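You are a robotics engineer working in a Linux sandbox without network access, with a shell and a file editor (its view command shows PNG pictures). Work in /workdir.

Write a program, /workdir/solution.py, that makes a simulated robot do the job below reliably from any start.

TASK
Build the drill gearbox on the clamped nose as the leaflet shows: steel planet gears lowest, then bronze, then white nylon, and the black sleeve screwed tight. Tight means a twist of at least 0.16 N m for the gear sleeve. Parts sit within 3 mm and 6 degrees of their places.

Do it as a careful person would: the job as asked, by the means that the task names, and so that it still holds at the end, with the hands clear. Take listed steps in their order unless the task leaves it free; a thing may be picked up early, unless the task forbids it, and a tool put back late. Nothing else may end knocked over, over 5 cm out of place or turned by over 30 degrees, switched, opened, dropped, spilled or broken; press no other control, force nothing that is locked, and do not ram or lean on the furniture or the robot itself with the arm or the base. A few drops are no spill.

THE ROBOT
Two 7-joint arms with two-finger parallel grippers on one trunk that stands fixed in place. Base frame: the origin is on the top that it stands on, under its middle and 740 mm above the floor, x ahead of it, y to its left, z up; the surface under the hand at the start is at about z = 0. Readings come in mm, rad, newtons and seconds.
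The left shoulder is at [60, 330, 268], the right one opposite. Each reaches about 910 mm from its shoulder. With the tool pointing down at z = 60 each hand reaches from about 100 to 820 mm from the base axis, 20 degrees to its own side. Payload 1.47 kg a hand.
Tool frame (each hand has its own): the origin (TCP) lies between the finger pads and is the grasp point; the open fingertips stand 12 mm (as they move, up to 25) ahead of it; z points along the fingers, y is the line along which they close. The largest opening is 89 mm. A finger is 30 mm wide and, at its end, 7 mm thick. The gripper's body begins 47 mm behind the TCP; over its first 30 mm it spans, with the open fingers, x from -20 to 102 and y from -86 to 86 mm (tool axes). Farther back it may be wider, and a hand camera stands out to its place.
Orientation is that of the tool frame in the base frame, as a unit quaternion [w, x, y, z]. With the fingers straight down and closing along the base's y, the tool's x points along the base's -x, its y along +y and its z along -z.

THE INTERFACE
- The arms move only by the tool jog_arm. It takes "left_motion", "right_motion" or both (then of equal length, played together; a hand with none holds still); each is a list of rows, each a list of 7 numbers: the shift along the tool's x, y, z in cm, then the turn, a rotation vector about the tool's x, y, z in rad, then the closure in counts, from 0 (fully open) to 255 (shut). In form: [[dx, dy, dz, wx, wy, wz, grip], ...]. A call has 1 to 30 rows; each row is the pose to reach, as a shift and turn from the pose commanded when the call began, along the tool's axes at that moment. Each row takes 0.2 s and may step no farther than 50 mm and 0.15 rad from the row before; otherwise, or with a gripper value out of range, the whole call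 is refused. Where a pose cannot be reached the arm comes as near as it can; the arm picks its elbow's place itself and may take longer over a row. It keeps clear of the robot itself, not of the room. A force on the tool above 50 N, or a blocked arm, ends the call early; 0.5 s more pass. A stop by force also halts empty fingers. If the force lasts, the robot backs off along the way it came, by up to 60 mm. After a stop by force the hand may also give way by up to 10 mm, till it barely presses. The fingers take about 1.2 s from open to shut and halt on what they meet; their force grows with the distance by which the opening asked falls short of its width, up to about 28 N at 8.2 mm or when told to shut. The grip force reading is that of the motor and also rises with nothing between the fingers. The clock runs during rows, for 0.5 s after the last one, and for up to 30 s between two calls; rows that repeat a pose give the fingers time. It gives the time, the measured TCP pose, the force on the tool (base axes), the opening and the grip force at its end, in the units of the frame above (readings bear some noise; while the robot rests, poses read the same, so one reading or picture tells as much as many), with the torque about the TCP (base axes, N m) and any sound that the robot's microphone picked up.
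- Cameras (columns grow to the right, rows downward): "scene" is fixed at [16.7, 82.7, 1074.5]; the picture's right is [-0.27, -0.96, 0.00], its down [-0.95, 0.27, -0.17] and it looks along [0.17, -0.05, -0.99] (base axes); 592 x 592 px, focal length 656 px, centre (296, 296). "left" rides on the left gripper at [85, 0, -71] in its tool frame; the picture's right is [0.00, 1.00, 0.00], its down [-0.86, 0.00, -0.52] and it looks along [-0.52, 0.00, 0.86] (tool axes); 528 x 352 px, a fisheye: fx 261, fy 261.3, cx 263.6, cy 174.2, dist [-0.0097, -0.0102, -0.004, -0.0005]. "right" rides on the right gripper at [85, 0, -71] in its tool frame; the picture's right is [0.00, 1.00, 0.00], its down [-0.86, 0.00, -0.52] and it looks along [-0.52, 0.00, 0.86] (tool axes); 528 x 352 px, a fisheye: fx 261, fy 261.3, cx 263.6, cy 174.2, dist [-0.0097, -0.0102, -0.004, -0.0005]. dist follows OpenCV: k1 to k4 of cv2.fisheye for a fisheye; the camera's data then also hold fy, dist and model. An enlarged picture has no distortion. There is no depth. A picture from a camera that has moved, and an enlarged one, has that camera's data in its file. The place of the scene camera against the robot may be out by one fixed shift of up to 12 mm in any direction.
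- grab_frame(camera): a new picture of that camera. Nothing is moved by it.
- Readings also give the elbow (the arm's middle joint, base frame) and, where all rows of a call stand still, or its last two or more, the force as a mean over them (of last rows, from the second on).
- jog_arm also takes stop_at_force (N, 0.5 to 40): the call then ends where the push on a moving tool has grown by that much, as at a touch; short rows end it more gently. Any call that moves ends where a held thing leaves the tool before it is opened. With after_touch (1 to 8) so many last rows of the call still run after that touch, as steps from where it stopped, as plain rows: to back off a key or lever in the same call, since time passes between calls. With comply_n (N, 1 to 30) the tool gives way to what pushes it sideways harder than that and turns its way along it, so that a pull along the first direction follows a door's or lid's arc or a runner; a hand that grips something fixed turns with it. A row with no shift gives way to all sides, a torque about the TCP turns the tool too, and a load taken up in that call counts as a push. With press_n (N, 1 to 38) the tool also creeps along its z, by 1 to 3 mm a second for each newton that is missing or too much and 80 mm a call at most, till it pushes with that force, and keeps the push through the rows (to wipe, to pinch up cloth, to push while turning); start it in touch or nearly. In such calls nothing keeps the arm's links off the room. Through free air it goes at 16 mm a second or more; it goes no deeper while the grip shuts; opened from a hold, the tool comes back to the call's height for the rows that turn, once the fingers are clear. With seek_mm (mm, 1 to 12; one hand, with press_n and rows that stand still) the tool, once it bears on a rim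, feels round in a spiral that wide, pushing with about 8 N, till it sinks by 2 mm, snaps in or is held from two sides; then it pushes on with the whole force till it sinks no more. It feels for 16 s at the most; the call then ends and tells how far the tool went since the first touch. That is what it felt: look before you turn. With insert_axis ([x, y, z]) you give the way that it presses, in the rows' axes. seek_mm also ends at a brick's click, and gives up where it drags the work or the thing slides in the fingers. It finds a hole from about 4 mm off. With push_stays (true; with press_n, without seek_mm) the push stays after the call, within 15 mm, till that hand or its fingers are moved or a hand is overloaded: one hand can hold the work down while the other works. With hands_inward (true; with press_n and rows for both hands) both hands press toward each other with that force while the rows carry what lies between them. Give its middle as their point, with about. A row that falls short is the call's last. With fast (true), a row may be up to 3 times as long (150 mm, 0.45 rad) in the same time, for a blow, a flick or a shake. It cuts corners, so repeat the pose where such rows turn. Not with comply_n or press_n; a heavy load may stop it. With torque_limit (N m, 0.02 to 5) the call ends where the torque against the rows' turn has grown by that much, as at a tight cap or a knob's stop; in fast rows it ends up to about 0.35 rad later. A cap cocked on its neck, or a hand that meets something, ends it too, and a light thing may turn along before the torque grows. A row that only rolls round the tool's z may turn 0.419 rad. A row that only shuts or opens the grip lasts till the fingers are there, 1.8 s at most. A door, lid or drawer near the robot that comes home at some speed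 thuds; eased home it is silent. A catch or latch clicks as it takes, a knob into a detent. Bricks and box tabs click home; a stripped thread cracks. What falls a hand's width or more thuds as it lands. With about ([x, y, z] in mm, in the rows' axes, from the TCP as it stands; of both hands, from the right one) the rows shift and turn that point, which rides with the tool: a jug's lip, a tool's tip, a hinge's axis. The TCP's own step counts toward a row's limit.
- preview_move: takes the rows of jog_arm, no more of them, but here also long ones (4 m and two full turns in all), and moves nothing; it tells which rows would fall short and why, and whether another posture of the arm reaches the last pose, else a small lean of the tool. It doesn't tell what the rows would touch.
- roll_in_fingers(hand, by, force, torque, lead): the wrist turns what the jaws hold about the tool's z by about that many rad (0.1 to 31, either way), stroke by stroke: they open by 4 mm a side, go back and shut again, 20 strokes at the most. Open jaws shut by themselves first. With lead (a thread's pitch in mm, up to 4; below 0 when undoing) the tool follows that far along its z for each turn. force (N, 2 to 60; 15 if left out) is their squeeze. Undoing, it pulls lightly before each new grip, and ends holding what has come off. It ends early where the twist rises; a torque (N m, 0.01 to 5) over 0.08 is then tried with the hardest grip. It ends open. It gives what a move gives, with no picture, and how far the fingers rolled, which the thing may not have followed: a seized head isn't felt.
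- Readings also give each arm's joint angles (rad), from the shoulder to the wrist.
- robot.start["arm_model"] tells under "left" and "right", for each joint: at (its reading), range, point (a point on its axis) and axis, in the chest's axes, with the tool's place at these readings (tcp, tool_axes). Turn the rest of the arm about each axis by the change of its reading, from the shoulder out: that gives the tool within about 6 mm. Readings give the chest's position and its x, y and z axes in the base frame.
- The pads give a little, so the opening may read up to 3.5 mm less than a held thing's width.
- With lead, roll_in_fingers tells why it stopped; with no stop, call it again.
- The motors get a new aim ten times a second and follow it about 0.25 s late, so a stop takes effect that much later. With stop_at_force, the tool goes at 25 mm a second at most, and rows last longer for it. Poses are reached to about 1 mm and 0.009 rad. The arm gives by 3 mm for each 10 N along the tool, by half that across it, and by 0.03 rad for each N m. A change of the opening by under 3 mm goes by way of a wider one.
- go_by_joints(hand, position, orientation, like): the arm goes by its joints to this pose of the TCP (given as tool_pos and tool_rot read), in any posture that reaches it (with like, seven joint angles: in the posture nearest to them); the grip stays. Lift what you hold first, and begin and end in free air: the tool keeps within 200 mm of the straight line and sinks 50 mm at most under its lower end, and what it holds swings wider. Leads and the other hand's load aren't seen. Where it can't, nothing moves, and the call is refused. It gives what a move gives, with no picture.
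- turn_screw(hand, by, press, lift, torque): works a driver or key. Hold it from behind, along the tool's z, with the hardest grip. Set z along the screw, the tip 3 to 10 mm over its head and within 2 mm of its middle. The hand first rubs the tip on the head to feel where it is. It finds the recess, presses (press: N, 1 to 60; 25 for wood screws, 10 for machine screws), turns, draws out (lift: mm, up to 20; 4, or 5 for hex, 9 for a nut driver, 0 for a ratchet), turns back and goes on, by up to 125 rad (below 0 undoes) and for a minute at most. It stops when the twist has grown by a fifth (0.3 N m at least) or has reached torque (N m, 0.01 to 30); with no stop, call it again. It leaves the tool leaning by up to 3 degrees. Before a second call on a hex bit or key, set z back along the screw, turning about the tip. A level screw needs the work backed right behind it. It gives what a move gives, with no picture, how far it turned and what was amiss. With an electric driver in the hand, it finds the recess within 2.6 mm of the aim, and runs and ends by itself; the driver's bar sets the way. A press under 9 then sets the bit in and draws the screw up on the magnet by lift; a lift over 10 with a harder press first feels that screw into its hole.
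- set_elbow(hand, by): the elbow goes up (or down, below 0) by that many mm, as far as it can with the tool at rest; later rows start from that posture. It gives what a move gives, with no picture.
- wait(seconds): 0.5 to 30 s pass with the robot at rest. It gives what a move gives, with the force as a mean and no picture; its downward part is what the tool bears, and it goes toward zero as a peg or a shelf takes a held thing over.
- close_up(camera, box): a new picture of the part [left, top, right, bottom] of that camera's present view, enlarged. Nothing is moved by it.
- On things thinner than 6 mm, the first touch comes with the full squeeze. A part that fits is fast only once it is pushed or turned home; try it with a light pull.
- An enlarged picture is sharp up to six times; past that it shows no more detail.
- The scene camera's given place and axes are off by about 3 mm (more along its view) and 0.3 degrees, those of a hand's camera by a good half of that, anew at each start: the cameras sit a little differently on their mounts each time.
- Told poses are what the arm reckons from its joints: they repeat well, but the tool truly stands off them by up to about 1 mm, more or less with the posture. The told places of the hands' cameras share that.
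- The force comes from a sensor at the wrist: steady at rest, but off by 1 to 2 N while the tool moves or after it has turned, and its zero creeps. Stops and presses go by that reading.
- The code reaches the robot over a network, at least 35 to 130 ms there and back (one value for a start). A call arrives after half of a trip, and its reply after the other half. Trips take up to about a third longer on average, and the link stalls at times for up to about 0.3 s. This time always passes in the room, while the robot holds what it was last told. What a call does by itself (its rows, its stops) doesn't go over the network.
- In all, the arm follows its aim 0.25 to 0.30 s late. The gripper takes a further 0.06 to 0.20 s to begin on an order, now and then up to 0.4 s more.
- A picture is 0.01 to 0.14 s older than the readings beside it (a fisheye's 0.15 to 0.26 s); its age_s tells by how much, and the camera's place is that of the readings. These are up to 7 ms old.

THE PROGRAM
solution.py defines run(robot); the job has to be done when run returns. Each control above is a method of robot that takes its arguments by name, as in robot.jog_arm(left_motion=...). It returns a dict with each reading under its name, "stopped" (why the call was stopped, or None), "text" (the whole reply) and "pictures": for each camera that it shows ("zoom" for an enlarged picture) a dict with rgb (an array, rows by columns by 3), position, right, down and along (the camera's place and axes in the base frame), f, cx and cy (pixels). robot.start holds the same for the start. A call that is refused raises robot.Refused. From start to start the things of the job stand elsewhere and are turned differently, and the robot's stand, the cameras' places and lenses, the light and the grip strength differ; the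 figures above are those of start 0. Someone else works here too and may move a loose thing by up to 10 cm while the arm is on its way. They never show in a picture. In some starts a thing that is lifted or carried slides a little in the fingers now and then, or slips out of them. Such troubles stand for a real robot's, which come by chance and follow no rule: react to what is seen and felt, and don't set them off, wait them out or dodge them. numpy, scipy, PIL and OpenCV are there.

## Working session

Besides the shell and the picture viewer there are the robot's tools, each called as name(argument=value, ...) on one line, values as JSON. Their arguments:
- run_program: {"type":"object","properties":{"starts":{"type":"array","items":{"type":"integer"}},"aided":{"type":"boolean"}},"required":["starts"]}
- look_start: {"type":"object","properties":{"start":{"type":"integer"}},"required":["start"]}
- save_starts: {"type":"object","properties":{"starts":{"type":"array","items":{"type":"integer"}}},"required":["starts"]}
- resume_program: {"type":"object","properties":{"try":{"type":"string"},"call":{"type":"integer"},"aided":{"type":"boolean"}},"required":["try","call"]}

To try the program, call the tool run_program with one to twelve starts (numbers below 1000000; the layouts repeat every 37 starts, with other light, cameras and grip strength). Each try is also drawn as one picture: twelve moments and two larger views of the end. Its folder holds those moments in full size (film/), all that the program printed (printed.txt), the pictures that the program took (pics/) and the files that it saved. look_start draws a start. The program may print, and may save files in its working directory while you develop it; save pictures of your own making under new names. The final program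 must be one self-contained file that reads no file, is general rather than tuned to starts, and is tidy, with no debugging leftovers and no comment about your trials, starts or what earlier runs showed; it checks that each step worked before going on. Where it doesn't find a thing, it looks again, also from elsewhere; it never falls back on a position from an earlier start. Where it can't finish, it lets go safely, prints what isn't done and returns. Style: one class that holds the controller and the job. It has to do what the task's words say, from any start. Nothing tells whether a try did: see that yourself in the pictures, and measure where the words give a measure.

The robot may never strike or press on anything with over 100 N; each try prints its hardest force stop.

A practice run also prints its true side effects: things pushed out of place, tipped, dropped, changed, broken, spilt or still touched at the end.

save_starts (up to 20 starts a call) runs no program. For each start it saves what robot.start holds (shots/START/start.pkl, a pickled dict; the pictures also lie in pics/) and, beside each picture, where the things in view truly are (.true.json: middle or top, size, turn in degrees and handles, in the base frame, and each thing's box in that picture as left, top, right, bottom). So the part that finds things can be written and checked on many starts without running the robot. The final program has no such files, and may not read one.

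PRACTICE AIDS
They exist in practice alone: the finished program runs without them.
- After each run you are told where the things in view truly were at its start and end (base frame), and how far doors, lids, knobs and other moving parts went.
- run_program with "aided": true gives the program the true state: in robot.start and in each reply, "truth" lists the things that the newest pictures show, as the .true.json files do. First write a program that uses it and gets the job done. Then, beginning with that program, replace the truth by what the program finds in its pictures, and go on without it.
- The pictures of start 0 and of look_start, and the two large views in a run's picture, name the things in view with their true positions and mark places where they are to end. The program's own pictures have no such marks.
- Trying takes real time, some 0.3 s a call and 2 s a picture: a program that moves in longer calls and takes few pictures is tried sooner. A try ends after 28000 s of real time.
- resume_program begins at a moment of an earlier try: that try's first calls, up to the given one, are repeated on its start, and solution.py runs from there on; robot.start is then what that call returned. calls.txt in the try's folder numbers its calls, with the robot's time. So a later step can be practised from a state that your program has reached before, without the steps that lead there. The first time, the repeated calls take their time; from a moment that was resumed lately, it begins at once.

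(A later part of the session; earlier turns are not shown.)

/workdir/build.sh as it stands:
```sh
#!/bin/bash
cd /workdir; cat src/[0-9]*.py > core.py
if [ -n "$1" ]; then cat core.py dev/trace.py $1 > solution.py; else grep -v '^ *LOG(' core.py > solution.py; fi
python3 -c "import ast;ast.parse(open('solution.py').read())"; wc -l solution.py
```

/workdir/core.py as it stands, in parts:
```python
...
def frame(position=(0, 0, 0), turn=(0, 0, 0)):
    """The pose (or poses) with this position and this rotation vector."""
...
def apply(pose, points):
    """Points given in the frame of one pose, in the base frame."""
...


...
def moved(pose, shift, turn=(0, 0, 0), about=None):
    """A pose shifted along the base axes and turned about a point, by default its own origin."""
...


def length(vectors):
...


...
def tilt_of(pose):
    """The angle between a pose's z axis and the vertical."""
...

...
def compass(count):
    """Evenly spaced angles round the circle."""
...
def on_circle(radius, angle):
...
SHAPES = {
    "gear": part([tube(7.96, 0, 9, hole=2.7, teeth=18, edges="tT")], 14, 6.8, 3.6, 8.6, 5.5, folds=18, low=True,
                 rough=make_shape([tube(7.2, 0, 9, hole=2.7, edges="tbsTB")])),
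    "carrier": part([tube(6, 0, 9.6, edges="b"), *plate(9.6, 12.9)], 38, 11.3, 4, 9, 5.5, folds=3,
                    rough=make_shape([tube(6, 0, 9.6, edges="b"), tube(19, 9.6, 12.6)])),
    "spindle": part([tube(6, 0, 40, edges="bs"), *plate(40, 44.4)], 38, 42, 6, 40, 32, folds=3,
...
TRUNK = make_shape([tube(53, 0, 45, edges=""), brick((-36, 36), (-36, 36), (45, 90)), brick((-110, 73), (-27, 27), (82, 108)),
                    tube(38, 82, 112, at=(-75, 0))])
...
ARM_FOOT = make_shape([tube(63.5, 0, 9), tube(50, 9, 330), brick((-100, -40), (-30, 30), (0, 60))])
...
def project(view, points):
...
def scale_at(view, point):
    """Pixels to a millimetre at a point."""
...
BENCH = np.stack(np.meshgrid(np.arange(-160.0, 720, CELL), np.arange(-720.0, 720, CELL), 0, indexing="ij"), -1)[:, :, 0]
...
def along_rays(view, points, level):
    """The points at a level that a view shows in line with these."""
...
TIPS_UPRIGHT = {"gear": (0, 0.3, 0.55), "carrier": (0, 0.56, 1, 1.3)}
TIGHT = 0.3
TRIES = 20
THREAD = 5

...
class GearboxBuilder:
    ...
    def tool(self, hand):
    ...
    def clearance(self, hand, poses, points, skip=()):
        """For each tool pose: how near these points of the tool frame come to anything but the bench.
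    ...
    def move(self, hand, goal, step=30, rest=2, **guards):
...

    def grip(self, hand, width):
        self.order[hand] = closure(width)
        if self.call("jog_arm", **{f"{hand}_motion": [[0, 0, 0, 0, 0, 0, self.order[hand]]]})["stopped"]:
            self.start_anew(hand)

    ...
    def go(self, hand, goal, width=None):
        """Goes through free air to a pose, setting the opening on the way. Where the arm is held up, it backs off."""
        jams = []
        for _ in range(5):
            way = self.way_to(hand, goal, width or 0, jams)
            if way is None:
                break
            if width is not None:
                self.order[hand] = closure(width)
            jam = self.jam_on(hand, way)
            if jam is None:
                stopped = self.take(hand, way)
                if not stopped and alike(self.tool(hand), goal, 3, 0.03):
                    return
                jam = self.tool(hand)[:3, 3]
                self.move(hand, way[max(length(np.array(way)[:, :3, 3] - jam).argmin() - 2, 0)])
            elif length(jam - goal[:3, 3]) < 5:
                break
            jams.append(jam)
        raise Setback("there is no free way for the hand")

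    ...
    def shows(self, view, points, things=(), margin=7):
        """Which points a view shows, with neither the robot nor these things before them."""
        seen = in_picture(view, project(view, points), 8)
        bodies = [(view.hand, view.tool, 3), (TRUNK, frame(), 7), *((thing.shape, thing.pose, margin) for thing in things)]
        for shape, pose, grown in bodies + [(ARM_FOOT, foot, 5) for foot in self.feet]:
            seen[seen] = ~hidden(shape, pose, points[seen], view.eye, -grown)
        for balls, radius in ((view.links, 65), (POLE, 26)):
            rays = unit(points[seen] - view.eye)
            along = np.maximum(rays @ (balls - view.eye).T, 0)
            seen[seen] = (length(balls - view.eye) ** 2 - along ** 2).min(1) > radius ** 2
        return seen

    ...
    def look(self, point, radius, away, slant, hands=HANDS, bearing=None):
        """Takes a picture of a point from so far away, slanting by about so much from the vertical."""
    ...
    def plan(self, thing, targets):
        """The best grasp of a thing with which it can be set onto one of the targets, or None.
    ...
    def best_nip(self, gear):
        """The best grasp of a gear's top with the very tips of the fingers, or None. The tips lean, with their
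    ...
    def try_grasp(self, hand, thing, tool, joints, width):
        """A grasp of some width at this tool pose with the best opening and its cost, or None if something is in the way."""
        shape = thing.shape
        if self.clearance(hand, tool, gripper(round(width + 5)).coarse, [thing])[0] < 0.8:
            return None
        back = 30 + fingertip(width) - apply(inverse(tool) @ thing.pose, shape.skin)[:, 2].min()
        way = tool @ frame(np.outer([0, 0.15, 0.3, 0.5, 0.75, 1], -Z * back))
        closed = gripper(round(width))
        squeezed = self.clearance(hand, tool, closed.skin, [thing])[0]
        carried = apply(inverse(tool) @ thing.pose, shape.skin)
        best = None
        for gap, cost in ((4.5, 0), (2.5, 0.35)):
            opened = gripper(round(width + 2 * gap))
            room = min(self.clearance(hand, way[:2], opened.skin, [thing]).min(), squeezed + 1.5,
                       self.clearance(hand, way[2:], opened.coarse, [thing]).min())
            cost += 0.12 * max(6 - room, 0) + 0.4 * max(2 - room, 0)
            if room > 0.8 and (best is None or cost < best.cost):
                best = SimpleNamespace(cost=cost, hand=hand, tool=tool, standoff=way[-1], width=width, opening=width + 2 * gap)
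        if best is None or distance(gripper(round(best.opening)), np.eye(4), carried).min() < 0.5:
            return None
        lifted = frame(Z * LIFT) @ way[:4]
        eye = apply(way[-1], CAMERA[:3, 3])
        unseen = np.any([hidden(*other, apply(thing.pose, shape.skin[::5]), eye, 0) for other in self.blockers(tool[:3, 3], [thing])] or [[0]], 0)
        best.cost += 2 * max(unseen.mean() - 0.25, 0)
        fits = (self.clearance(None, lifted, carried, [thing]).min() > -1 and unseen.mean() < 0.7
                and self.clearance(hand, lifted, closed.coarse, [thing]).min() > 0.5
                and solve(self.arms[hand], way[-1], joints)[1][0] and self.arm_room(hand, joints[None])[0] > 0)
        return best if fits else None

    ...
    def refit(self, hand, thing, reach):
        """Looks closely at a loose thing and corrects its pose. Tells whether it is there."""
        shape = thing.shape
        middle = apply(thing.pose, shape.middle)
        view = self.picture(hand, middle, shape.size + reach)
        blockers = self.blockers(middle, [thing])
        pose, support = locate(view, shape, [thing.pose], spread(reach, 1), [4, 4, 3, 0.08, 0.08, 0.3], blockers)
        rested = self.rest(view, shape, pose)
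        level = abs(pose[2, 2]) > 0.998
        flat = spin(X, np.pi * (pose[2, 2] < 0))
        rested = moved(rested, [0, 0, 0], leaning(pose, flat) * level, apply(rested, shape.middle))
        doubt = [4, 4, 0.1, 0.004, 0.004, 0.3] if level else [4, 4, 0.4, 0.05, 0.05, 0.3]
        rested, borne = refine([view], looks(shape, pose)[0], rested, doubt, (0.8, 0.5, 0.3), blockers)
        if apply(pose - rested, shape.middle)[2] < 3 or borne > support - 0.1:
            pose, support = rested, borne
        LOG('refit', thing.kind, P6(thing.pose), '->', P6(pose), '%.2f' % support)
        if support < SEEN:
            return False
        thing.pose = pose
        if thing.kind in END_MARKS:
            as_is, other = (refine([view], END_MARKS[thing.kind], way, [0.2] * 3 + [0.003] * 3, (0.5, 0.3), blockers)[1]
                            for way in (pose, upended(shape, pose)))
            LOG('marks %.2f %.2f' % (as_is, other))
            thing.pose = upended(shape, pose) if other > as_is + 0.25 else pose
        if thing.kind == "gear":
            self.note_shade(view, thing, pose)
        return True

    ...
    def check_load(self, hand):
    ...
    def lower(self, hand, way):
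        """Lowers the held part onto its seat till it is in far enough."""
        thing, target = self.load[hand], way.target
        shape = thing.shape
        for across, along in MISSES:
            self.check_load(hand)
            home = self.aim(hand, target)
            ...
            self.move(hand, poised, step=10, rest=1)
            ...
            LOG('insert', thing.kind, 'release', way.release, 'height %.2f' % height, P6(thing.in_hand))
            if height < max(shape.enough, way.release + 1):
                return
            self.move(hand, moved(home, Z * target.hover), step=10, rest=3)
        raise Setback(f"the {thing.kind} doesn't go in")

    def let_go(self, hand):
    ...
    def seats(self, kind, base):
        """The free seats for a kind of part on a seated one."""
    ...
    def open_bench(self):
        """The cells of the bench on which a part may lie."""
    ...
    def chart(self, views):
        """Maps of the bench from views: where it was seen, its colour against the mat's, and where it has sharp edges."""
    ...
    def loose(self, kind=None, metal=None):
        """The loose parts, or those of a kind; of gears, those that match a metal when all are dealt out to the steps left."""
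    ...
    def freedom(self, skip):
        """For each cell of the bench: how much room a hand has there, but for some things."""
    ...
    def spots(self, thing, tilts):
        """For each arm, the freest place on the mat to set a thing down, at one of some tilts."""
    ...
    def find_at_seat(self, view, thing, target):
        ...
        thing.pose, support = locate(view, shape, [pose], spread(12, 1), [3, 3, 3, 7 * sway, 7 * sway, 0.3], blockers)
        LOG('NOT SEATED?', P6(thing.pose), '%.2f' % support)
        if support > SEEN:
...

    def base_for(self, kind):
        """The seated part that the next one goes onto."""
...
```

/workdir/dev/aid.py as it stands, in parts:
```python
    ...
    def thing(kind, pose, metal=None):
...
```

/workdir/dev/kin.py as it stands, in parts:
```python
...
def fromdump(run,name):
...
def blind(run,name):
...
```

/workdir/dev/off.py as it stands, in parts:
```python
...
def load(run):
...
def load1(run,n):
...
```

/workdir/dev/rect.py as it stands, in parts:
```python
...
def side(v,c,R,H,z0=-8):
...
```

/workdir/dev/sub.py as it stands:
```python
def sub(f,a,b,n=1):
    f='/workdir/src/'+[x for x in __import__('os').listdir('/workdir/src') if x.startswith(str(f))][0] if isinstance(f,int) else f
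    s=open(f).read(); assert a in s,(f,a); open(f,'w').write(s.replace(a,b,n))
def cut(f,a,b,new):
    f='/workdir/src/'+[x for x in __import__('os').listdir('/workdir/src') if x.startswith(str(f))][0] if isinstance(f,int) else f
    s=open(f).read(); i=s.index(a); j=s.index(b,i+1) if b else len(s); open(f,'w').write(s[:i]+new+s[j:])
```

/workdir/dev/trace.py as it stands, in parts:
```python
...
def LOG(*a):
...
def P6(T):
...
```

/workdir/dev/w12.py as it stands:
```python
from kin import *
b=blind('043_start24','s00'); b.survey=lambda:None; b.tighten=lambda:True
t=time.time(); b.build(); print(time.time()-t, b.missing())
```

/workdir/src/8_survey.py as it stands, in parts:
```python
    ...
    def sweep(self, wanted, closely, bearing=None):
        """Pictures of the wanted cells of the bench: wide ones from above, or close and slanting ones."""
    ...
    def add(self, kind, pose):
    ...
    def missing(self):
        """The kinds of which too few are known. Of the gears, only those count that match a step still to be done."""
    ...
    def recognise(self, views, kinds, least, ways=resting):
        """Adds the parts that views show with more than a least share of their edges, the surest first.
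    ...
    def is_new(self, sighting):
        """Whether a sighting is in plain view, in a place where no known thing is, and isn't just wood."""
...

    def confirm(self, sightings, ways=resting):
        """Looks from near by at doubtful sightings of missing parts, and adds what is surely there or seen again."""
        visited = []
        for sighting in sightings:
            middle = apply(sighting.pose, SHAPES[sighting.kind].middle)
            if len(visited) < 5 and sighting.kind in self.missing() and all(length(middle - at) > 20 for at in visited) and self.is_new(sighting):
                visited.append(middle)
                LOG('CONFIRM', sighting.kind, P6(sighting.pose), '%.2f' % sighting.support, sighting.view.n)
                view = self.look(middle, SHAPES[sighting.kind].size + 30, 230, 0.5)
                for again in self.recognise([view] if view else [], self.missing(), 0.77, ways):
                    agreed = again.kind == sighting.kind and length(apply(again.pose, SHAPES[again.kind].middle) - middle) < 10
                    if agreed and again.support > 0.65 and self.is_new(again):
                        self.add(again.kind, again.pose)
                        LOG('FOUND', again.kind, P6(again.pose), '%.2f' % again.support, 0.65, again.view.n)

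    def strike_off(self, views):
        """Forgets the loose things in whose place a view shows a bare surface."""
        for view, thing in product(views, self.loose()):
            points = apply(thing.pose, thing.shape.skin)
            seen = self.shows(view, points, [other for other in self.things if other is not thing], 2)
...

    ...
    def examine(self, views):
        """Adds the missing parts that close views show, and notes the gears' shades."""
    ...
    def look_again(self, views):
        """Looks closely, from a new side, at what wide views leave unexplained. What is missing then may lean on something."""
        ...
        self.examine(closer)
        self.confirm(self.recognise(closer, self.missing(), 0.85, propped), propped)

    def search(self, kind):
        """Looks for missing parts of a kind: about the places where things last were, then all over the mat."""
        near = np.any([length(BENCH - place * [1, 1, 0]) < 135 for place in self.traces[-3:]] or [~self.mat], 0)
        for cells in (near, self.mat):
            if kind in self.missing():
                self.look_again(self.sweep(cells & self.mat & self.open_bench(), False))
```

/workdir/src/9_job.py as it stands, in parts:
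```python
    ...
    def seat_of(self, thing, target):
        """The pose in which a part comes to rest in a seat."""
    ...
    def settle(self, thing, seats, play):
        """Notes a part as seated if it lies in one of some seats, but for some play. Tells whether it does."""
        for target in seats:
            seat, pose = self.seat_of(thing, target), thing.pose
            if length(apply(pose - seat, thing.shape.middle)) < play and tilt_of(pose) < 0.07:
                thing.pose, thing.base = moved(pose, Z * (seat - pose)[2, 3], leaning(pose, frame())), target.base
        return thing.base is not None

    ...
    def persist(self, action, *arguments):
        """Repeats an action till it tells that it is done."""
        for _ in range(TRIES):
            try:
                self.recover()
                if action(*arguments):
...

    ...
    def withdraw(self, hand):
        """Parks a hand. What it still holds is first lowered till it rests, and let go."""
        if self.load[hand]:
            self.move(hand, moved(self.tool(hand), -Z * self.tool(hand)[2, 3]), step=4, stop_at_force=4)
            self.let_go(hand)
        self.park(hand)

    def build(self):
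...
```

```bash
cd /workdir && ./py w1.py 069_start104 "(55,-30,4)" 50 400 2>&1 | tail -3; grep -v '^  #' runs/069_start104/log.txt | grep -E "STEP|SETBACK|FOUND|GONE|CONFIRM|MISSING|DUMP" | tail -n +24 | head -70 | cut -c1-130
```

```text
[ WARN:0@0.440] global loadsave.cpp:1063 imwrite_ Unsupported depth image for selected encoder is fallbacked to CV_8U.
STEP ('gear', 'steel') [[0.14, 0.73], [-0.58, -1.07], [-0.59, -1.54], [0.21, 0.73], [-0.61, -1.25], [-0.39, 0.43], [-0.42, 0.53], 
DUMP s02 141
STEP ('gear', 'steel') 
DUMP s03 160
STEP ('gear', 'steel') 
DUMP s04 199
STEP ('carrier', None) 
SETBACK the carrier isn't where it was 
CONFIRM carrier [384.8 -236.1 1.7|tilt 16.3 yaw 70] 0.52 263
MISSING ['carrier'] total 707 mount [ 4.75  1.96 -6.03] [ 0.86 -1.23 -1.14] offset [-0.63  0.73  0.  ]
CONFIRM carrier [393.3 -414.3 21.5|tilt 104.0 yaw -23] 0.73 257
CONFIRM carrier [286.7 -313.0 21.5|tilt 104.0 yaw 8] 0.62 254
CONFIRM carrier [234.2 -186.3 32.0|tilt 123.4 yaw -29] 0.55 266
CONFIRM carrier [258.7 -313.1 21.5|tilt 103.6 yaw 7] 0.54 254
CONFIRM carrier [249.2 -209.8 21.9|tilt 106.9 yaw -71] 0.51 266
FOUND carrier [272.4 -213.6 13.4|tilt 64.3 yaw -0] 0.67 0.65 287
DUMP s05 317
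STEP ('gear', 'bronze') 
DUMP s06 337
STEP ('gear', 'bronze') 
DUMP s07 358
STEP ('gear', 'bronze') 
SETBACK the gear isn't where it was 
MISSING ['gear'] total 1024 mount [ 4.75  1.96 -6.03] [ 0.86 -1.23 -1.14] offset [-0.63  0.73  0.  ]
MISSING ['gear'] total 1123 mount [ 4.75  1.96 -6.03] [ 0.86 -1.23 -1.14] offset [-0.63  0.73  0.  ]
CONFIRM gear [304.7 -355.3 17.9|tilt 57.2 yaw -21] 0.83 439
CONFIRM gear [381.6 -392.9 22.1|tilt 45.6 yaw -45] 0.72 427
CONFIRM gear [303.0 -424.5 19.2|tilt 42.4 yaw -12] 0.56 430
SETBACK no gear is to be found 
MISSING ['gear'] total 1204 mount [ 4.75  1.96 -6.03] [ 0.86 -1.23 -1.14] offset [-0.63  0.73  0.  ]
MISSING ['gear'] total 1284 mount [ 4.75  1.96 -6.03] [ 0.86 -1.23 -1.14] offset [-0.63  0.73  0.  ]
FOUND gear [278.8 -358.8 17.6|tilt 52.1 yaw -101] 0.90 0.85 514
MISSING ['gear'] total 1359 mount [ 4.75  1.96 -6.03] [ 0.86 -1.23 -1.14] offset [-0.63  0.73  0.  ]
SETBACK the gear can't be reached 
MISSING ['gear'] total 1406 mount [ 4.75  1.96 -6.03] [ 0.86 -1.23 -1.14] offset [-0.63  0.73  0.  ]
CONFIRM gear [161.3 -435.9 16.7|tilt 61.4 yaw -177] 0.50 560
CONFIRM gear [211.5 -339.9 18.8|tilt 83.4 yaw -96] 0.72 622
MISSING ['gear'] total 1515 mount [ 4.75  1.96 -6.03] [ 0.86 -1.23 -1.14] offset [-0.63  0.73  0.  ]
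CONFIRM gear [357.2 -159.9 6.3|tilt 62.2 yaw -21] 0.53 628
CONFIRM gear [331.7 -537.7 6.2|tilt 60.1 yaw 5] 0.51 619
SETBACK no gear is to be found 
MISSING ['gear'] total 1595 mount [ 4.75  1.96 -6.03] [ 0.86 -1.23 -1.14] offset [-0.63  0.73  0.  ]
CONFIRM gear [253.9 -204.5 17.5|tilt 45.3 yaw 32] 0.71 664
CONFIRM gear [319.5 -501.4 5.3|tilt 48.1 yaw 65] 0.57 655
CONFIRM gear [299.6 -532.1 2.3|tilt 19.3 yaw -11] 0.52 655
MISSING ['gear'] total 1718 mount [ 4.75  1.96 -6.03] [ 0.86 -1.23 -1.14] offset [-0.63  0.73  0.  ]
SETBACK no gear is to be found 
MISSING ['gear'] total 1793 mount [ 4.75  1.96 -6.03] [ 0.86 -1.23 -1.14] offset [-0.63  0.73  0.  ]
CONFIRM gear [243.8 -177.0 5.3|tilt 47.6 yaw 13] 0.59 757
CONFIRM gear [299.0 -525.7 0.9|tilt 8.0 yaw 49] 0.50 745
MISSING ['gear'] total 1906 mount [ 4.75  1.96 -6.03] [ 0.86 -1.23 -1.14] offset [-0.63  0.73  0.  ]
SETBACK no gear is to be found 
MISSING ['gear'] total 1976 mount [ 4.75  1.96 -6.03] [ 0.86 -1.23 -1.14] offset [-0.63  0.73  0.  ]
CONFIRM gear [216.0 -271.9 9.8|tilt 62.7 yaw -67] 0.61 842
CONFIRM gear [202.6 -440.6 17.2|tilt 47.7 yaw -86] 0.56 836
CONFIRM gear [356.2 -160.5 6.2|tilt 59.5 yaw -33] 0.51 848
CONFIRM gear [307.9 -524.6 5.1|tilt 45.8 yaw -8] 0.50 836
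MISSING ['gear'] total 2108 mount [ 4.75  1.96 -6.03] [ 0.86 -1.23 -1.14] offset [-0.63  0.73  0.  ]
CONFIRM gear [296.7 -530.5 1.6|tilt 12.8 yaw 26] 0.55 899
SETBACK no gear is to be found 
MISSING ['gear'] total 2203 mount [ 4.75  1.96 -6.03] [ 0.86 -1.23 -1.14] offset [-0.63  0.73  0.  ]
CONFIRM gear [306.3 -528.7 1.5|tilt 11.9 yaw -92] 0.54 934
MISSING ['gear'] total 2316 mount [ 4.75  1.96 -6.03] [ 0.86 -1.23 -1.14] offset [-0.63  0.73  0.  ]
CONFIRM gear [358.9 -158.8 6.1|tilt 58.0 yaw -39] 0.54 999
SETBACK no gear is to be found 
MISSING ['gear'] total 2392 mount [ 4.75  1.96 -6.03] [ 0.86 -1.23 -1.14] offset [-0.63  0.73  0.  ]
CONFIRM gear [264.0 -533.5 4.7|tilt 41.6 yaw 94] 0.63 1024
CONFIRM gear [299.9 -538.0 5.9|tilt 56.8 yaw -60] 0.52 1027
MISSING ['gear'] total 2489 mount [ 4.75  1.96 -6.03] [ 0.86 -1.23 -1.14] offset [-0.63  0.73  0.  ]
SETBACK no gear is to be found 
```

View /tmp/o.png

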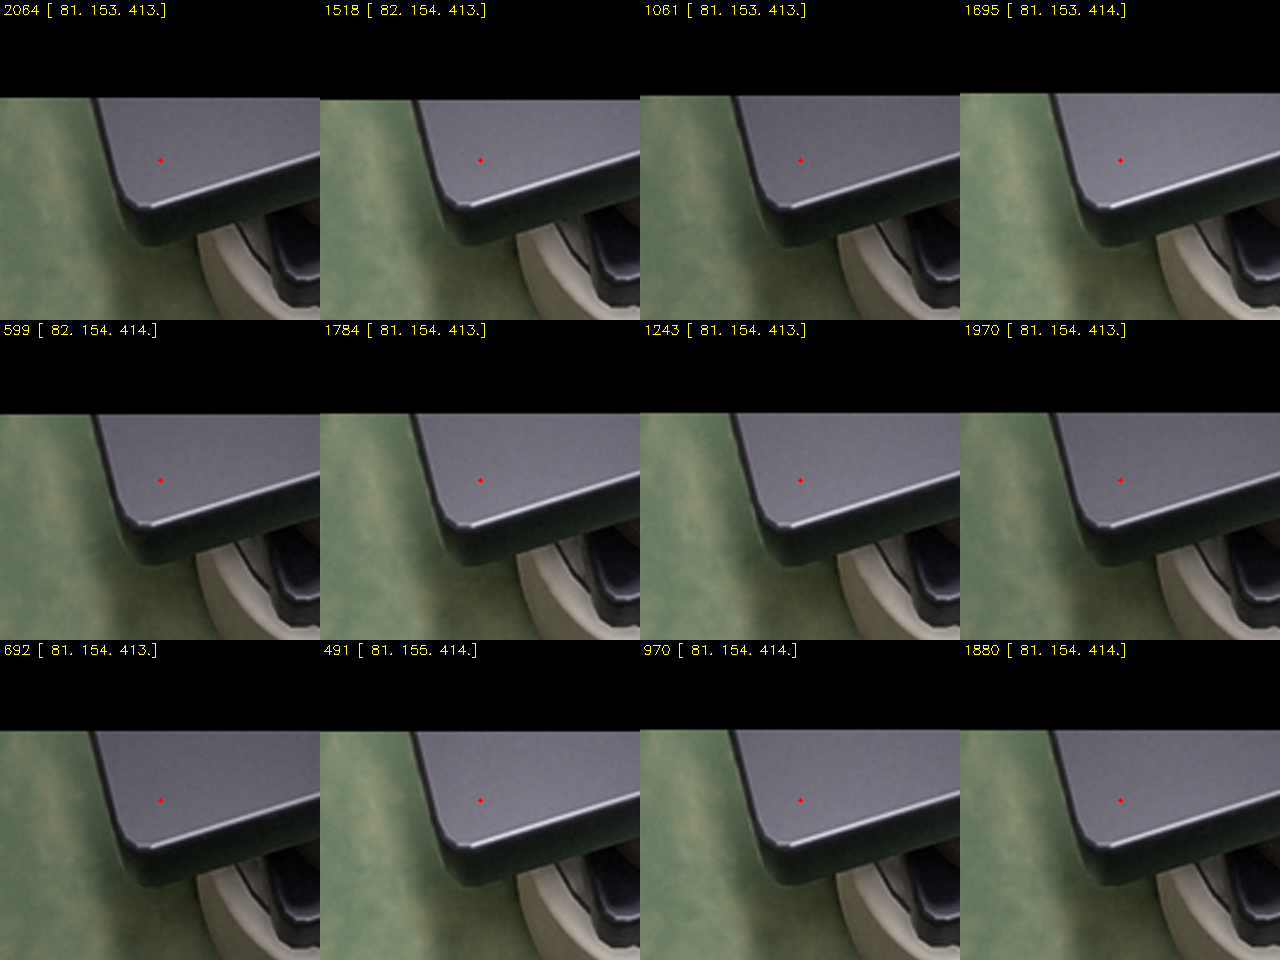

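```bash
cd /workdir && cat > dev/z1.py <<'E'
from kin import *
run='069_start104'
b=fromdump(run,'s07')
import glob
ns=sorted(int(f.split('/v')[-1][:-4]) for f in glob.glob(f'/workdir/runs/{run}/v*.pkl'))
ns=[n for n in ns if 358<n<520]
V=[load1(run,n) for n in ns]
for v in V: print(v.n,v.side,v.eye.round(),np.round(v.point), round(scale_at(v,v.point),2))
wide=[v for v in V if scale_at(v,v.point)<1.8 and v.n<450]
seen,col,busy=b.chart(wide)
ob=b.open_bench()
im=np.uint8(np.clip(col*110,0,255))[...,::-1].copy()
m=np.zeros_like(im); m[...,0]=b.mat*120; m[...,1]=seen*120; m[...,2]=(b.mat&ob&~seen)*255; m[busy&b.mat&ob]=255
cv2.imwrite('/tmp/o.png',cv2.resize(np.vstack([im[::-1,::-1],m[::-1,::-1]]),None,fx=3,fy=3,interpolation=0))
print([ (t.kind,P6(t.pose)) for t in b.things])
E
./py z1.py
```

```text
361 left [-73. -85. 186.] [   3. -108.    5.] 2.13
364 left [-73. -86. 142.] [   3. -108.    5.] 9.63
370 right [ 261. -256.  407.] [ 260. -256.    6.] 1.18
373 right [ 409. -219.  407.] [ 408. -220.    6.] 1.17
376 right [  44. -140.  406.] [  44. -140.    6.] 1.18
380 right [  55. -500.  393.] [ 216. -404.    6.] 2.6
383 right [ 118. -438.  360.] [ 352. -372.    6.] 2.6
386 right [ 119. -545.  360.] [ 180. -308.    6.] 2.6
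390 right [ 125. -226.  361.] [ 368. -224.    6.] 2.6
393 right [-29. -86. 417.] [ 80. -20.   6.] 2.6
398 right [  84. -431.  406.] [  84. -428.    6.] 1.18
401 right [ 369. -430.  407.] [ 368. -428.    6.] 1.18
405 right [  83. -137.  407.] [  84. -136.    6.] 1.17
408 right [ 369. -136.  406.] [ 368. -136.    6.] 1.18
413 left [ 82. 154. 414.] [ 84. 156.   6.] 1.15
416 left [367. 153. 413.] [368. 156.   6.] 1.15
419 left [322. 303. 408.] [268. 336.   6.] 1.16
422 left [521. 318. 408.] [460. 336.   6.] 1.15
427 right [ 565. -547.  393.] [ 400. -452.    6.] 2.59
430 right [ 568. -503.  392.] [ 404. -408.    6.] 2.59
433 right [ 416. -547.  393.] [ 252. -452.    6.] 2.59
436 right [ 513. -473.  393.] [ 348. -380.    6.] 2.59
439 right [ 397. -462.  393.] [ 232. -368.    6.] 2.59
442 right [ 549. -366.  393.] [ 384. -272.    6.] 2.6
445 right [ 448. -234.  393.] [ 284. -140.    6.] 2.59
448 right [ 355. -440.  228.] [ 302. -352.   20.] 6.32
451 right [ 409. -489.  232.] [ 380. -390.   25.] 6.34
454 right [ 303. -525.  230.] [ 300. -423.   23.] 6.33
457 right [ 262. -256.  407.] [ 260. -256.    6.] 1.17
460 right [ 410. -220.  408.] [ 408. -220.    6.] 1.17
463 right [  43. -141.  407.] [  44. -140.    6.] 1.17
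466 right [ 179. -188.  394.] [ 228. -368.    6.] 2.61
469 right [ 315. -188.  393.] [ 364. -368.    6.] 2.6
472 right [320. -44. 393.] [ 368. -224.    6.] 2.61
476 right [  84. -431.  406.] [  84. -428.    6.] 1.18
479 right [ 370. -431.  406.] [ 368. -428.    6.] 1.18
483 right [  84. -137.  407.] [  84. -136.    6.] 1.17
486 right [ 368. -136.  407.] [ 368. -136.    6.] 1.18
491 left [ 81. 155. 414.] [ 84. 156.   6.] 1.15
494 left [368. 153. 414.] [368. 156.   6.] 1.15
497 left [311. 290. 409.] [268. 336.   6.] 1.16
500 left [514. 302. 408.] [460. 336.   6.] 1.16
505 right [ 308. -617.  393.] [ 400. -452.    6.] 2.6
508 right [ 316. -572.  393.] [ 408. -408.    6.] 2.6
511 right [ 160. -617.  393.] [ 252. -452.    6.] 2.6
514 right [ 260. -537.  394.] [ 352. -372.    6.] 2.6
517 right [ 144. -498.  393.] [ 236. -332.    6.] 2.6
[('leaflet', '[460.00 -216.00 0.00|tilt 35.0 yaw -1.4]'), ('leaflet', '[340.00 672.00 0.00|tilt 35.0 yaw 0.0]'), ('tray', '[244.00 -596.00 0.00|tilt 0.0 yaw -2.6]'), ('nose', '[220.69 -219.70 0.00|tilt 0.0 yaw 0.0]'), ('clamp', '[220.35 -220.34 0.00|tilt 0.0 yaw 0.0]'), ('block', '[287.78 -336.73 0.00|tilt 0.0 yaw -0.2]'), ('sleeve', '[243.11 -113.02 0.27|tilt 0.5 yaw -2.4]'), ('motor', '[331.03 -133.24 0.01|tilt 0.1 yaw -0.3]'), ('washer', '[287.70 -335.37 26.51|tilt 0.3 yaw 0.0]'), ('ring', '[375.40 -233.45 0.17|tilt 0.4 yaw -3.5]'), ('gear', '[2.80 -108.04 0.02|tilt 0.1 yaw 12.7]'), ('gear', '[267.36 64.84 0.04|tilt 0.3 yaw 6.1]'), ('gear', '[311.13 0.11 0.01|tilt 0.1 yaw 0.1]'), ('gear', '[109.28 41.07 0.02|tilt 0.2 yaw 4.7]'), ('spindle', '[219.53 -220.25 22.60|tilt 0.0 yaw 75.5]'), ('gear', '[206.42 -223.96 67.00|tilt 0.0 yaw 4.8]'), ('gear', '[222.96 -207.20 67.00|tilt 0.0 yaw -1.1]'), ('gear', '[229.21 -229.79 67.00|tilt 0.0 yaw 6.0]'),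 ('carrier', '[272.45 -220.00 12.22|tilt 61.5 yaw 60.9]'), ('carrier', '[219.87 -220.33 67.00|tilt 0.0 yaw 104.4]'), ('gear', '[233.04 -223.85 79.90|tilt 0.0 yaw 4.6]'), ('gear', '[216.65 -207.04 79.90|tilt 0.0 yaw 13.5]')]
```

View /tmp/o.png

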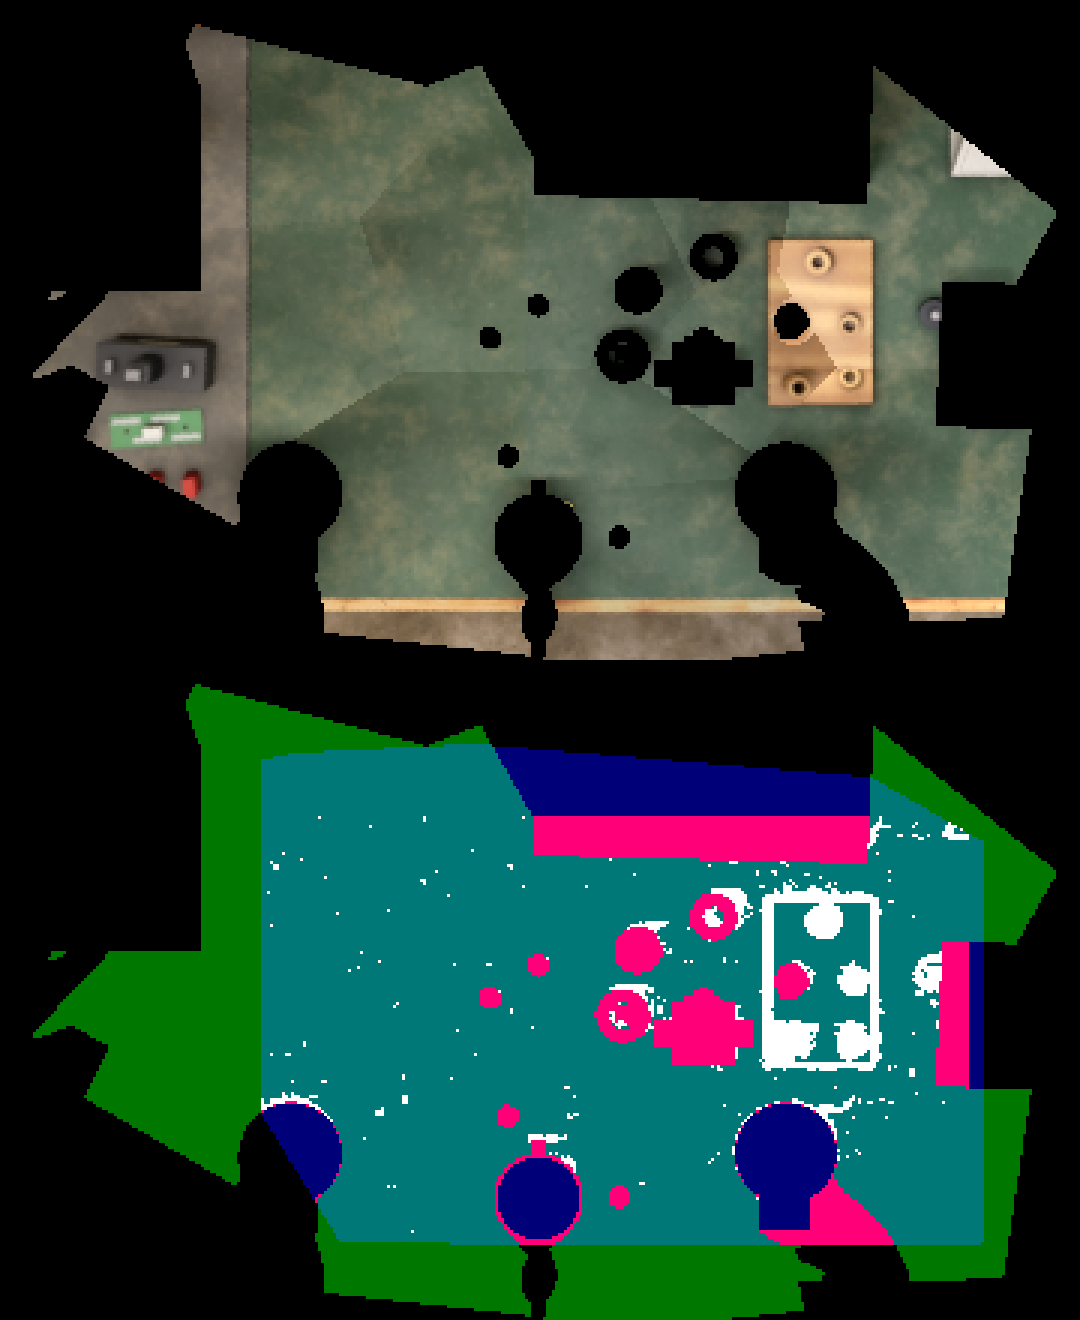

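```bash
cd /workdir && cat > dev/z2.py <<'E'
from kin import *
run='069_start104'
b=fromdump(run,'s07')
ims=[]
tray=[t for t in b.things if t.kind=='tray'][0]
for n,p,R,it in [(376,(48,-38,4),60,(TRUNK,frame())),(393,(48,-38,4),60,(TRUNK,frame())),(405,(48,-38,4),60,(TRUNK,frame())),(483,(48,-38,4),60,(TRUNK,frame())),
   (401,(300,-525,4),70,(tray.shape,tray.pose)),(433,(300,-525,4),70,(tray.shape,tray.pose)),(745,(300,-525,4),70,(tray.shape,tray.pose)),(899,(300,-525,4),70,(tray.shape,tray.pose))]:
    v=load1(run,n); p=np.array(p,float); px=project(v,p); h=R*scale_at(v,p); k=200/h
    M=np.array([[k,0,200-px[0]*k],[0,k,200-px[1]*k]])
    im=cv2.warpAffine(np.uint8(v.rgb[...,::-1]),M,(400,400),flags=cv2.INTER_CUBIC)
    pts=apply(it[1],it[0].skin); pts=pts[pts[:,2]<46]
    if it[0] is TRUNK: pts=np.vstack([on_circle(53,compass(90)),on_circle(53,compass(90))+Z*45])
    for q in project(v,pts): 
        q=(q-px)*k+200
        if 0<=q[0]<399 and 0<=q[1]<399: im[int(q[1]),int(q[0])]=(0,255,255)
    cv2.putText(im,str(n),(3,14),0,.5,(0,255,255),1); ims.append(im)
cv2.imwrite('/tmp/o.png',np.vstack([np.hstack(ims[:4]),np.hstack(ims[4:])]))
E
./py z2.py
```

```text
(no output)
```

View /tmp/o.png

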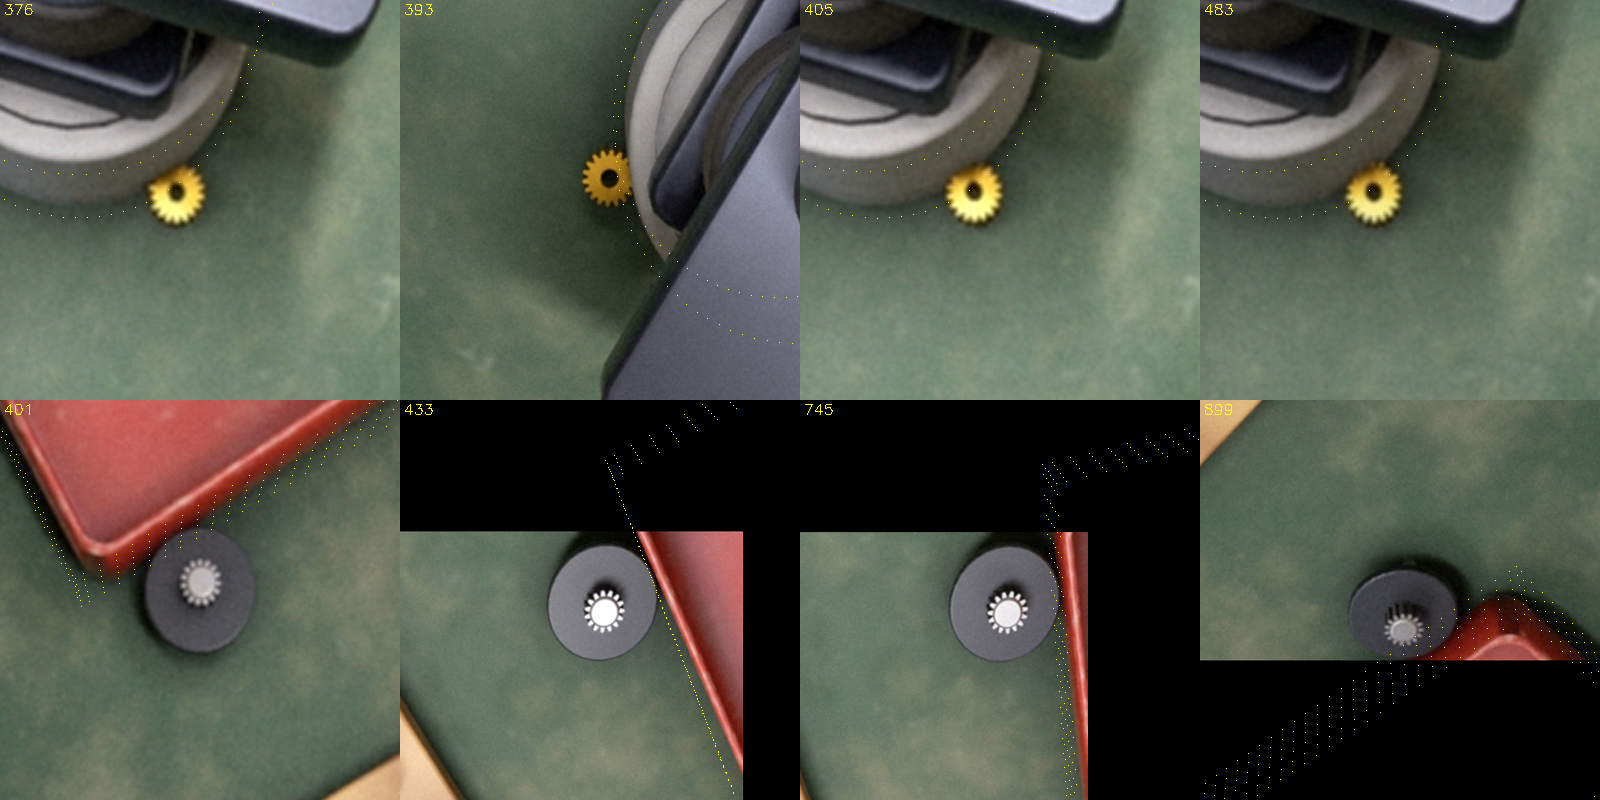

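```bash
cd /workdir && cp -r src dev/src_1720 && cat > dev/ed.py <<'E'
from sub import *
# patience by the clock
sub(5,"TRIES = 20\n","TRIES = 60\nPATIENCE = 1500\n")
sub(9,'''        """Repeats an action till it tells that it is done."""
        for _ in range(TRIES):
            try:
''','''        """Repeats an action till it tells that it is done, or the tries or the time for it run out."""
        deadline = self.readings["clock"] + PATIENCE
        for _ in range(TRIES):
            if self.readings["clock"] > deadline:
                break
            try:
''')
# a slip on the way
sub(6,'''                    return
                jam = self.tool(hand)[:3, 3]
''','''                    return
                if self.load[hand]:
                    self.check_load(hand)
                jam = self.tool(hand)[:3, 3]
''')
# margins of the fixed parts
sub(6,'''        bodies = [(view.hand, view.tool, 3), (TRUNK, frame(), 7), *((thing.shape, thing.pose, margin) for thing in things)]
        for shape, pose, grown in bodies + [(ARM_FOOT, foot, 5) for foot in self.feet]:
''','''        bodies = [(view.hand, view.tool, 3), (TRUNK, frame(), margin), *((thing.shape, thing.pose, margin) for thing in things)]
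        for shape, pose, grown in bodies + [(ARM_FOOT, foot, min(margin, 5)) for foot in self.feet]:
''')
# leaning parts need two views
cut(8,'    def confirm(self','    def strike_off','''    def confirm(self, sightings, ways=resting):
        """Looks from near by at doubtful sightings of missing parts, and adds what is surely there or seen again.
        A part that leans can be mistaken in so many ways that it has to be seen again, and from another side."""
        visited = []
        for sighting in sightings:
            middle = apply(sighting.pose, SHAPES[sighting.kind].middle)
            if len(visited) < 5 and sighting.kind in self.missing() and all(length(middle - at) > 20 for at in visited) and self.is_new(sighting):
                visited.append(middle)
                LOG('CONFIRM', sighting.kind, P6(sighting.pose), '%.2f' % sighting.support, sighting.view.n)
                aside = np.angle((sighting.view.eye - middle) @ [1, 1j, 0]) + np.sign(np.sin(self.bearing))
                bearing, sure, least = (aside, 1, 0.74) if ways is propped else (None, 0.77, 0.65)
                view = self.look(middle, SHAPES[sighting.kind].size + 30, 230, 0.5, bearing=bearing)
                for again in self.recognise([view] if view else [], self.missing(), sure, ways):
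                    agreed = again.kind == sighting.kind and length(apply(again.pose, SHAPES[again.kind].middle) - middle) < 10
                    if agreed and again.support > least and self.is_new(again):
                        self.add(again.kind, again.pose)
                        LOG('FOUND', again.kind, P6(again.pose), '%.2f' % again.support, least, again.view.n)

''')
sub(8,"self.recognise(closer, self.missing(), 0.85, propped)","self.recognise(closer, self.missing(), 1, propped)")
cut(8,'    def search(self',None,'''    def search(self, kind):
        """Looks for missing parts of a kind: about the places where things last were, then all over the mat.
        What wide views can't show, hard by other things, is looked at closely."""
        near = np.any([length(BENCH - place * [1, 1, 0]) < 135 for place in self.traces[-3:]] or [~self.mat], 0)
        for cells in (near, self.mat):
            if kind in self.missing():
                cells = cells & self.mat & self.open_bench()
                views = self.sweep(cells, False)
                self.look_again(views)
                if kind in self.missing():
                    self.examine(self.sweep(cells & ~self.chart(views)[0], True, self.bearing))

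''')
# washer
sub(7,'''            if height < max(shape.enough, way.release + 1):
                return
''','''            if height < max(shape.enough, way.release + 1):
                if thing.kind == "washer":
                    self.hold_at(hand, moved(home, Z * (height + 0.3)))
                return
''')
sub(6,'''    def grip(self, hand, width):
''','''    def hold_at(self, hand, goal):
        """Takes the tool to a pose near by, and makes up for what it is then off to the side."""
        self.move(hand, goal, rest=1)
        off = (goal - self.tool(hand))[:3, 3] * [1, 1, 0]
        if length(off) > 0.3:
            self.move(hand, moved(self.commanded[hand], off), rest=1)

    def grip(self, hand, width):
''')
sub(9,'''        """Notes a part as seated if it lies in one of some seats, but for some play. Tells whether it does."""
        for target in seats:
            seat, pose = self.seat_of(thing, target), thing.pose
            if length(apply(pose - seat, thing.shape.middle)) < play and tilt_of(pose) < 0.07:
''','''        """Notes a part as seated if it lies in one of some seats, but for some play; the washer has more of it.
        Tells whether it does."""
        leeway = 1.25 if thing.kind == "washer" else 1
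        for target in seats:
            seat, pose = self.seat_of(thing, target), thing.pose
            if length(apply(pose - seat, thing.shape.middle)) < play * leeway and tilt_of(pose) < 0.07 * leeway:
''')
E
./py ed.py; tail -c 300 src/8_survey.py; head -c 200 src/9_job.py; tail -c 200 dev/src_1720/8_survey.py | cat -A | tail -4
```

```text
missing():
                cells = cells & self.mat & self.open_bench()
                views = self.sweep(cells, False)
                self.look_again(views)
                if kind in self.missing():
                    self.examine(self.sweep(cells & ~self.chart(views)[0], True, self.bearing))

    def freedom(self, skip):
        """For each cell of the bench: how much room a hand has there, but for some things."""
        taken = ~self.mat
        for level in (5, 30):
            taken |=.traces[-3:]] or [~self.mat], 0)$
        for cells in (near, self.mat):$
            if kind in self.missing():$
                self.look_again(self.sweep(cells & self.mat & self.open_bench(), False))$
```

```bash
cd /workdir && cat > dev/ed.py <<'E'
from sub import *
sub(9,'    def freedom(self, skip):','    # ------------------------------------------------------------ moving things out of the way\n\n    def freedom(self, skip):')
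sub(9,'''        LOG('NOT SEATED?', P6''','''        middle = apply(thing.pose, shape.middle)
        thing.pose = moved(thing.pose, along_rays(view, middle, max(middle[2], apply(seat, shape.middle)[2])) - middle)
        LOG('NOT SEATED?', P6''')
E
./py ed.py; ./build.sh dev/full.py; cat > dev/z3.py <<'E'
from kin import *
run='069_start104'
b=blind(run,'s07')
b.things=[t for t in b.things if not (t.kind=='gear' and abs(t.pose[0,3]-2.8)<1) and not (t.kind=='carrier' and t.base is None)]
print(b.missing())
for n in (393,433,745):
    v=load1(run,n); t=time.time()
    for s in b.recognise([v],b.missing(),.77): print(n,s.kind,P6(s.pose),s.support)
    print(time.time()-t)
for g in b.loose():
    if g.kind=='gear' and length(g.pose[:3,3])<80 or g.kind=='carrier':
        t=time.time(); r=b.plan(g,b.seats('gear',b.base_for('gear')) if g.kind=='gear' else b.spots(g,TIPS_UPRIGHT['carrier'])); print(g.kind,P6(g.pose),r and (r.hand,r.cost,P6(r.tool)),time.time()-t)
        if g.kind=='carrier': r=b.plan(g,b.spots(g,(1.26,))); print(r and (r.hand,r.cost,P6(r.tool)));  r=b.plan(g,b.spots(g,(np.pi,))); print(r and (r.hand,r.cost,P6(r.tool)))
        if g.kind=='gear': r=b.best_nip(g); print('nip',r and (r.hand,r.cost,P6(r.tool)))
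E
./py z3.py
```

```text
2142 solution.py
['carrier', 'gear']
FOUND gear [40.28 -39.41 0.09|tilt 0.7 yaw 6.0] 0.80 0.77 393
0.38773345947265625
FOUND carrier [301.39 -525.50 22.20|tilt 178.5 yaw 171.7] 0.79 0.77 433
1.3686003684997559
0.00041103363037109375
gear [40.28 -39.41 0.09|tilt 0.7 yaw 6.0] None 0.5962512493133545
nip None
carrier [301.39 -525.50 22.20|tilt 178.5 yaw 171.7] None 1.2204170227050781
None
None
```

```bash
cd /workdir && cat > dev/ed.py <<'E'
from sub import *
sub(7,'''        fits = (self.clearance(None, lifted, carried, [thing]).min() > -1 and unseen.mean() < 0.7
''','''        leans = min(self.clearance(None, tool, carried, [thing])[0], 0)
        fits = (self.clearance(None, lifted, carried, [thing]).min() > leans - 1 and unseen.mean() < 0.7
''')
E
./py ed.py; echo "PATIENCE = 900" > dev/full.py; ./build.sh dev/full.py; ./py z3.py; timeout 500 ./py w12.py | tail -5
```

```text
2144 solution.py
['carrier', 'gear']
FOUND gear [40.28 -39.41 0.09|tilt 0.7 yaw 6.0] 0.80 0.77 393
0.3628420829772949
FOUND carrier [301.39 -525.50 22.20|tilt 178.5 yaw 171.7] 0.79 0.77 433
1.3310167789459229
0.0004246234893798828
gear [40.28 -39.41 0.09|tilt 0.7 yaw 6.0] None 0.561352014541626
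nip None
carrier [301.39 -525.50 22.20|tilt 178.5 yaw 171.7] None 0.8703019618988037
None
('right', np.float64(1.7869258134192845), '[301.19 -519.38 31.11|tilt 178.5 yaw 90.0]')
Not done (too many tries failed): spindle, steel gear, steel gear, steel gear, carrier, bronze gear, bronze gear, bronze gear, carrier, nylon gear, nylon gear, nylon gear, ring, washer, motor, sleeve, tightening the sleeve.
0.6829073429107666 []
```

```bash
cd /workdir && cat dev/w12.py; timeout 500 ./py w12.py | sort | uniq -c | sort -rn | head -5 | cut -c1-600; grep -n TROUBLES src/*.py | head -3
```

```text
from kin import *
b=blind('043_start24','s00'); b.survey=lambda:None; b.tighten=lambda:True
t=time.time(); b.build(); print(time.time()-t, b.missing())
      1 Not done (too many tries failed): spindle, steel gear, steel gear, steel gear, carrier, bronze gear, bronze gear, bronze gear, carrier, nylon gear, nylon gear, nylon gear, ring, washer, motor, sleeve, tightening the sleeve.
      1 0.6954467296600342 []
src/1_geometry.py:24:TROUBLES = (Setback, ValueError, LookupError)
src/9_job.py:229:            except TROUBLES as setback:
src/9_job.py:286:        except TROUBLES as setback:
```

```bash
cd /workdir && sed -i 's/b.survey=lambda:None/b.survey=lambda:True/' dev/w12.py; timeout 500 ./py w12.py | tail -3 | cut -c1-300
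```

```text
insert sleeve release 2.0 height 2.00 [-0.00 -0.00 71.59|tilt 180.0 yaw -138.0]
The gearbox is built and its sleeve is tight.
67.13006401062012 []
```

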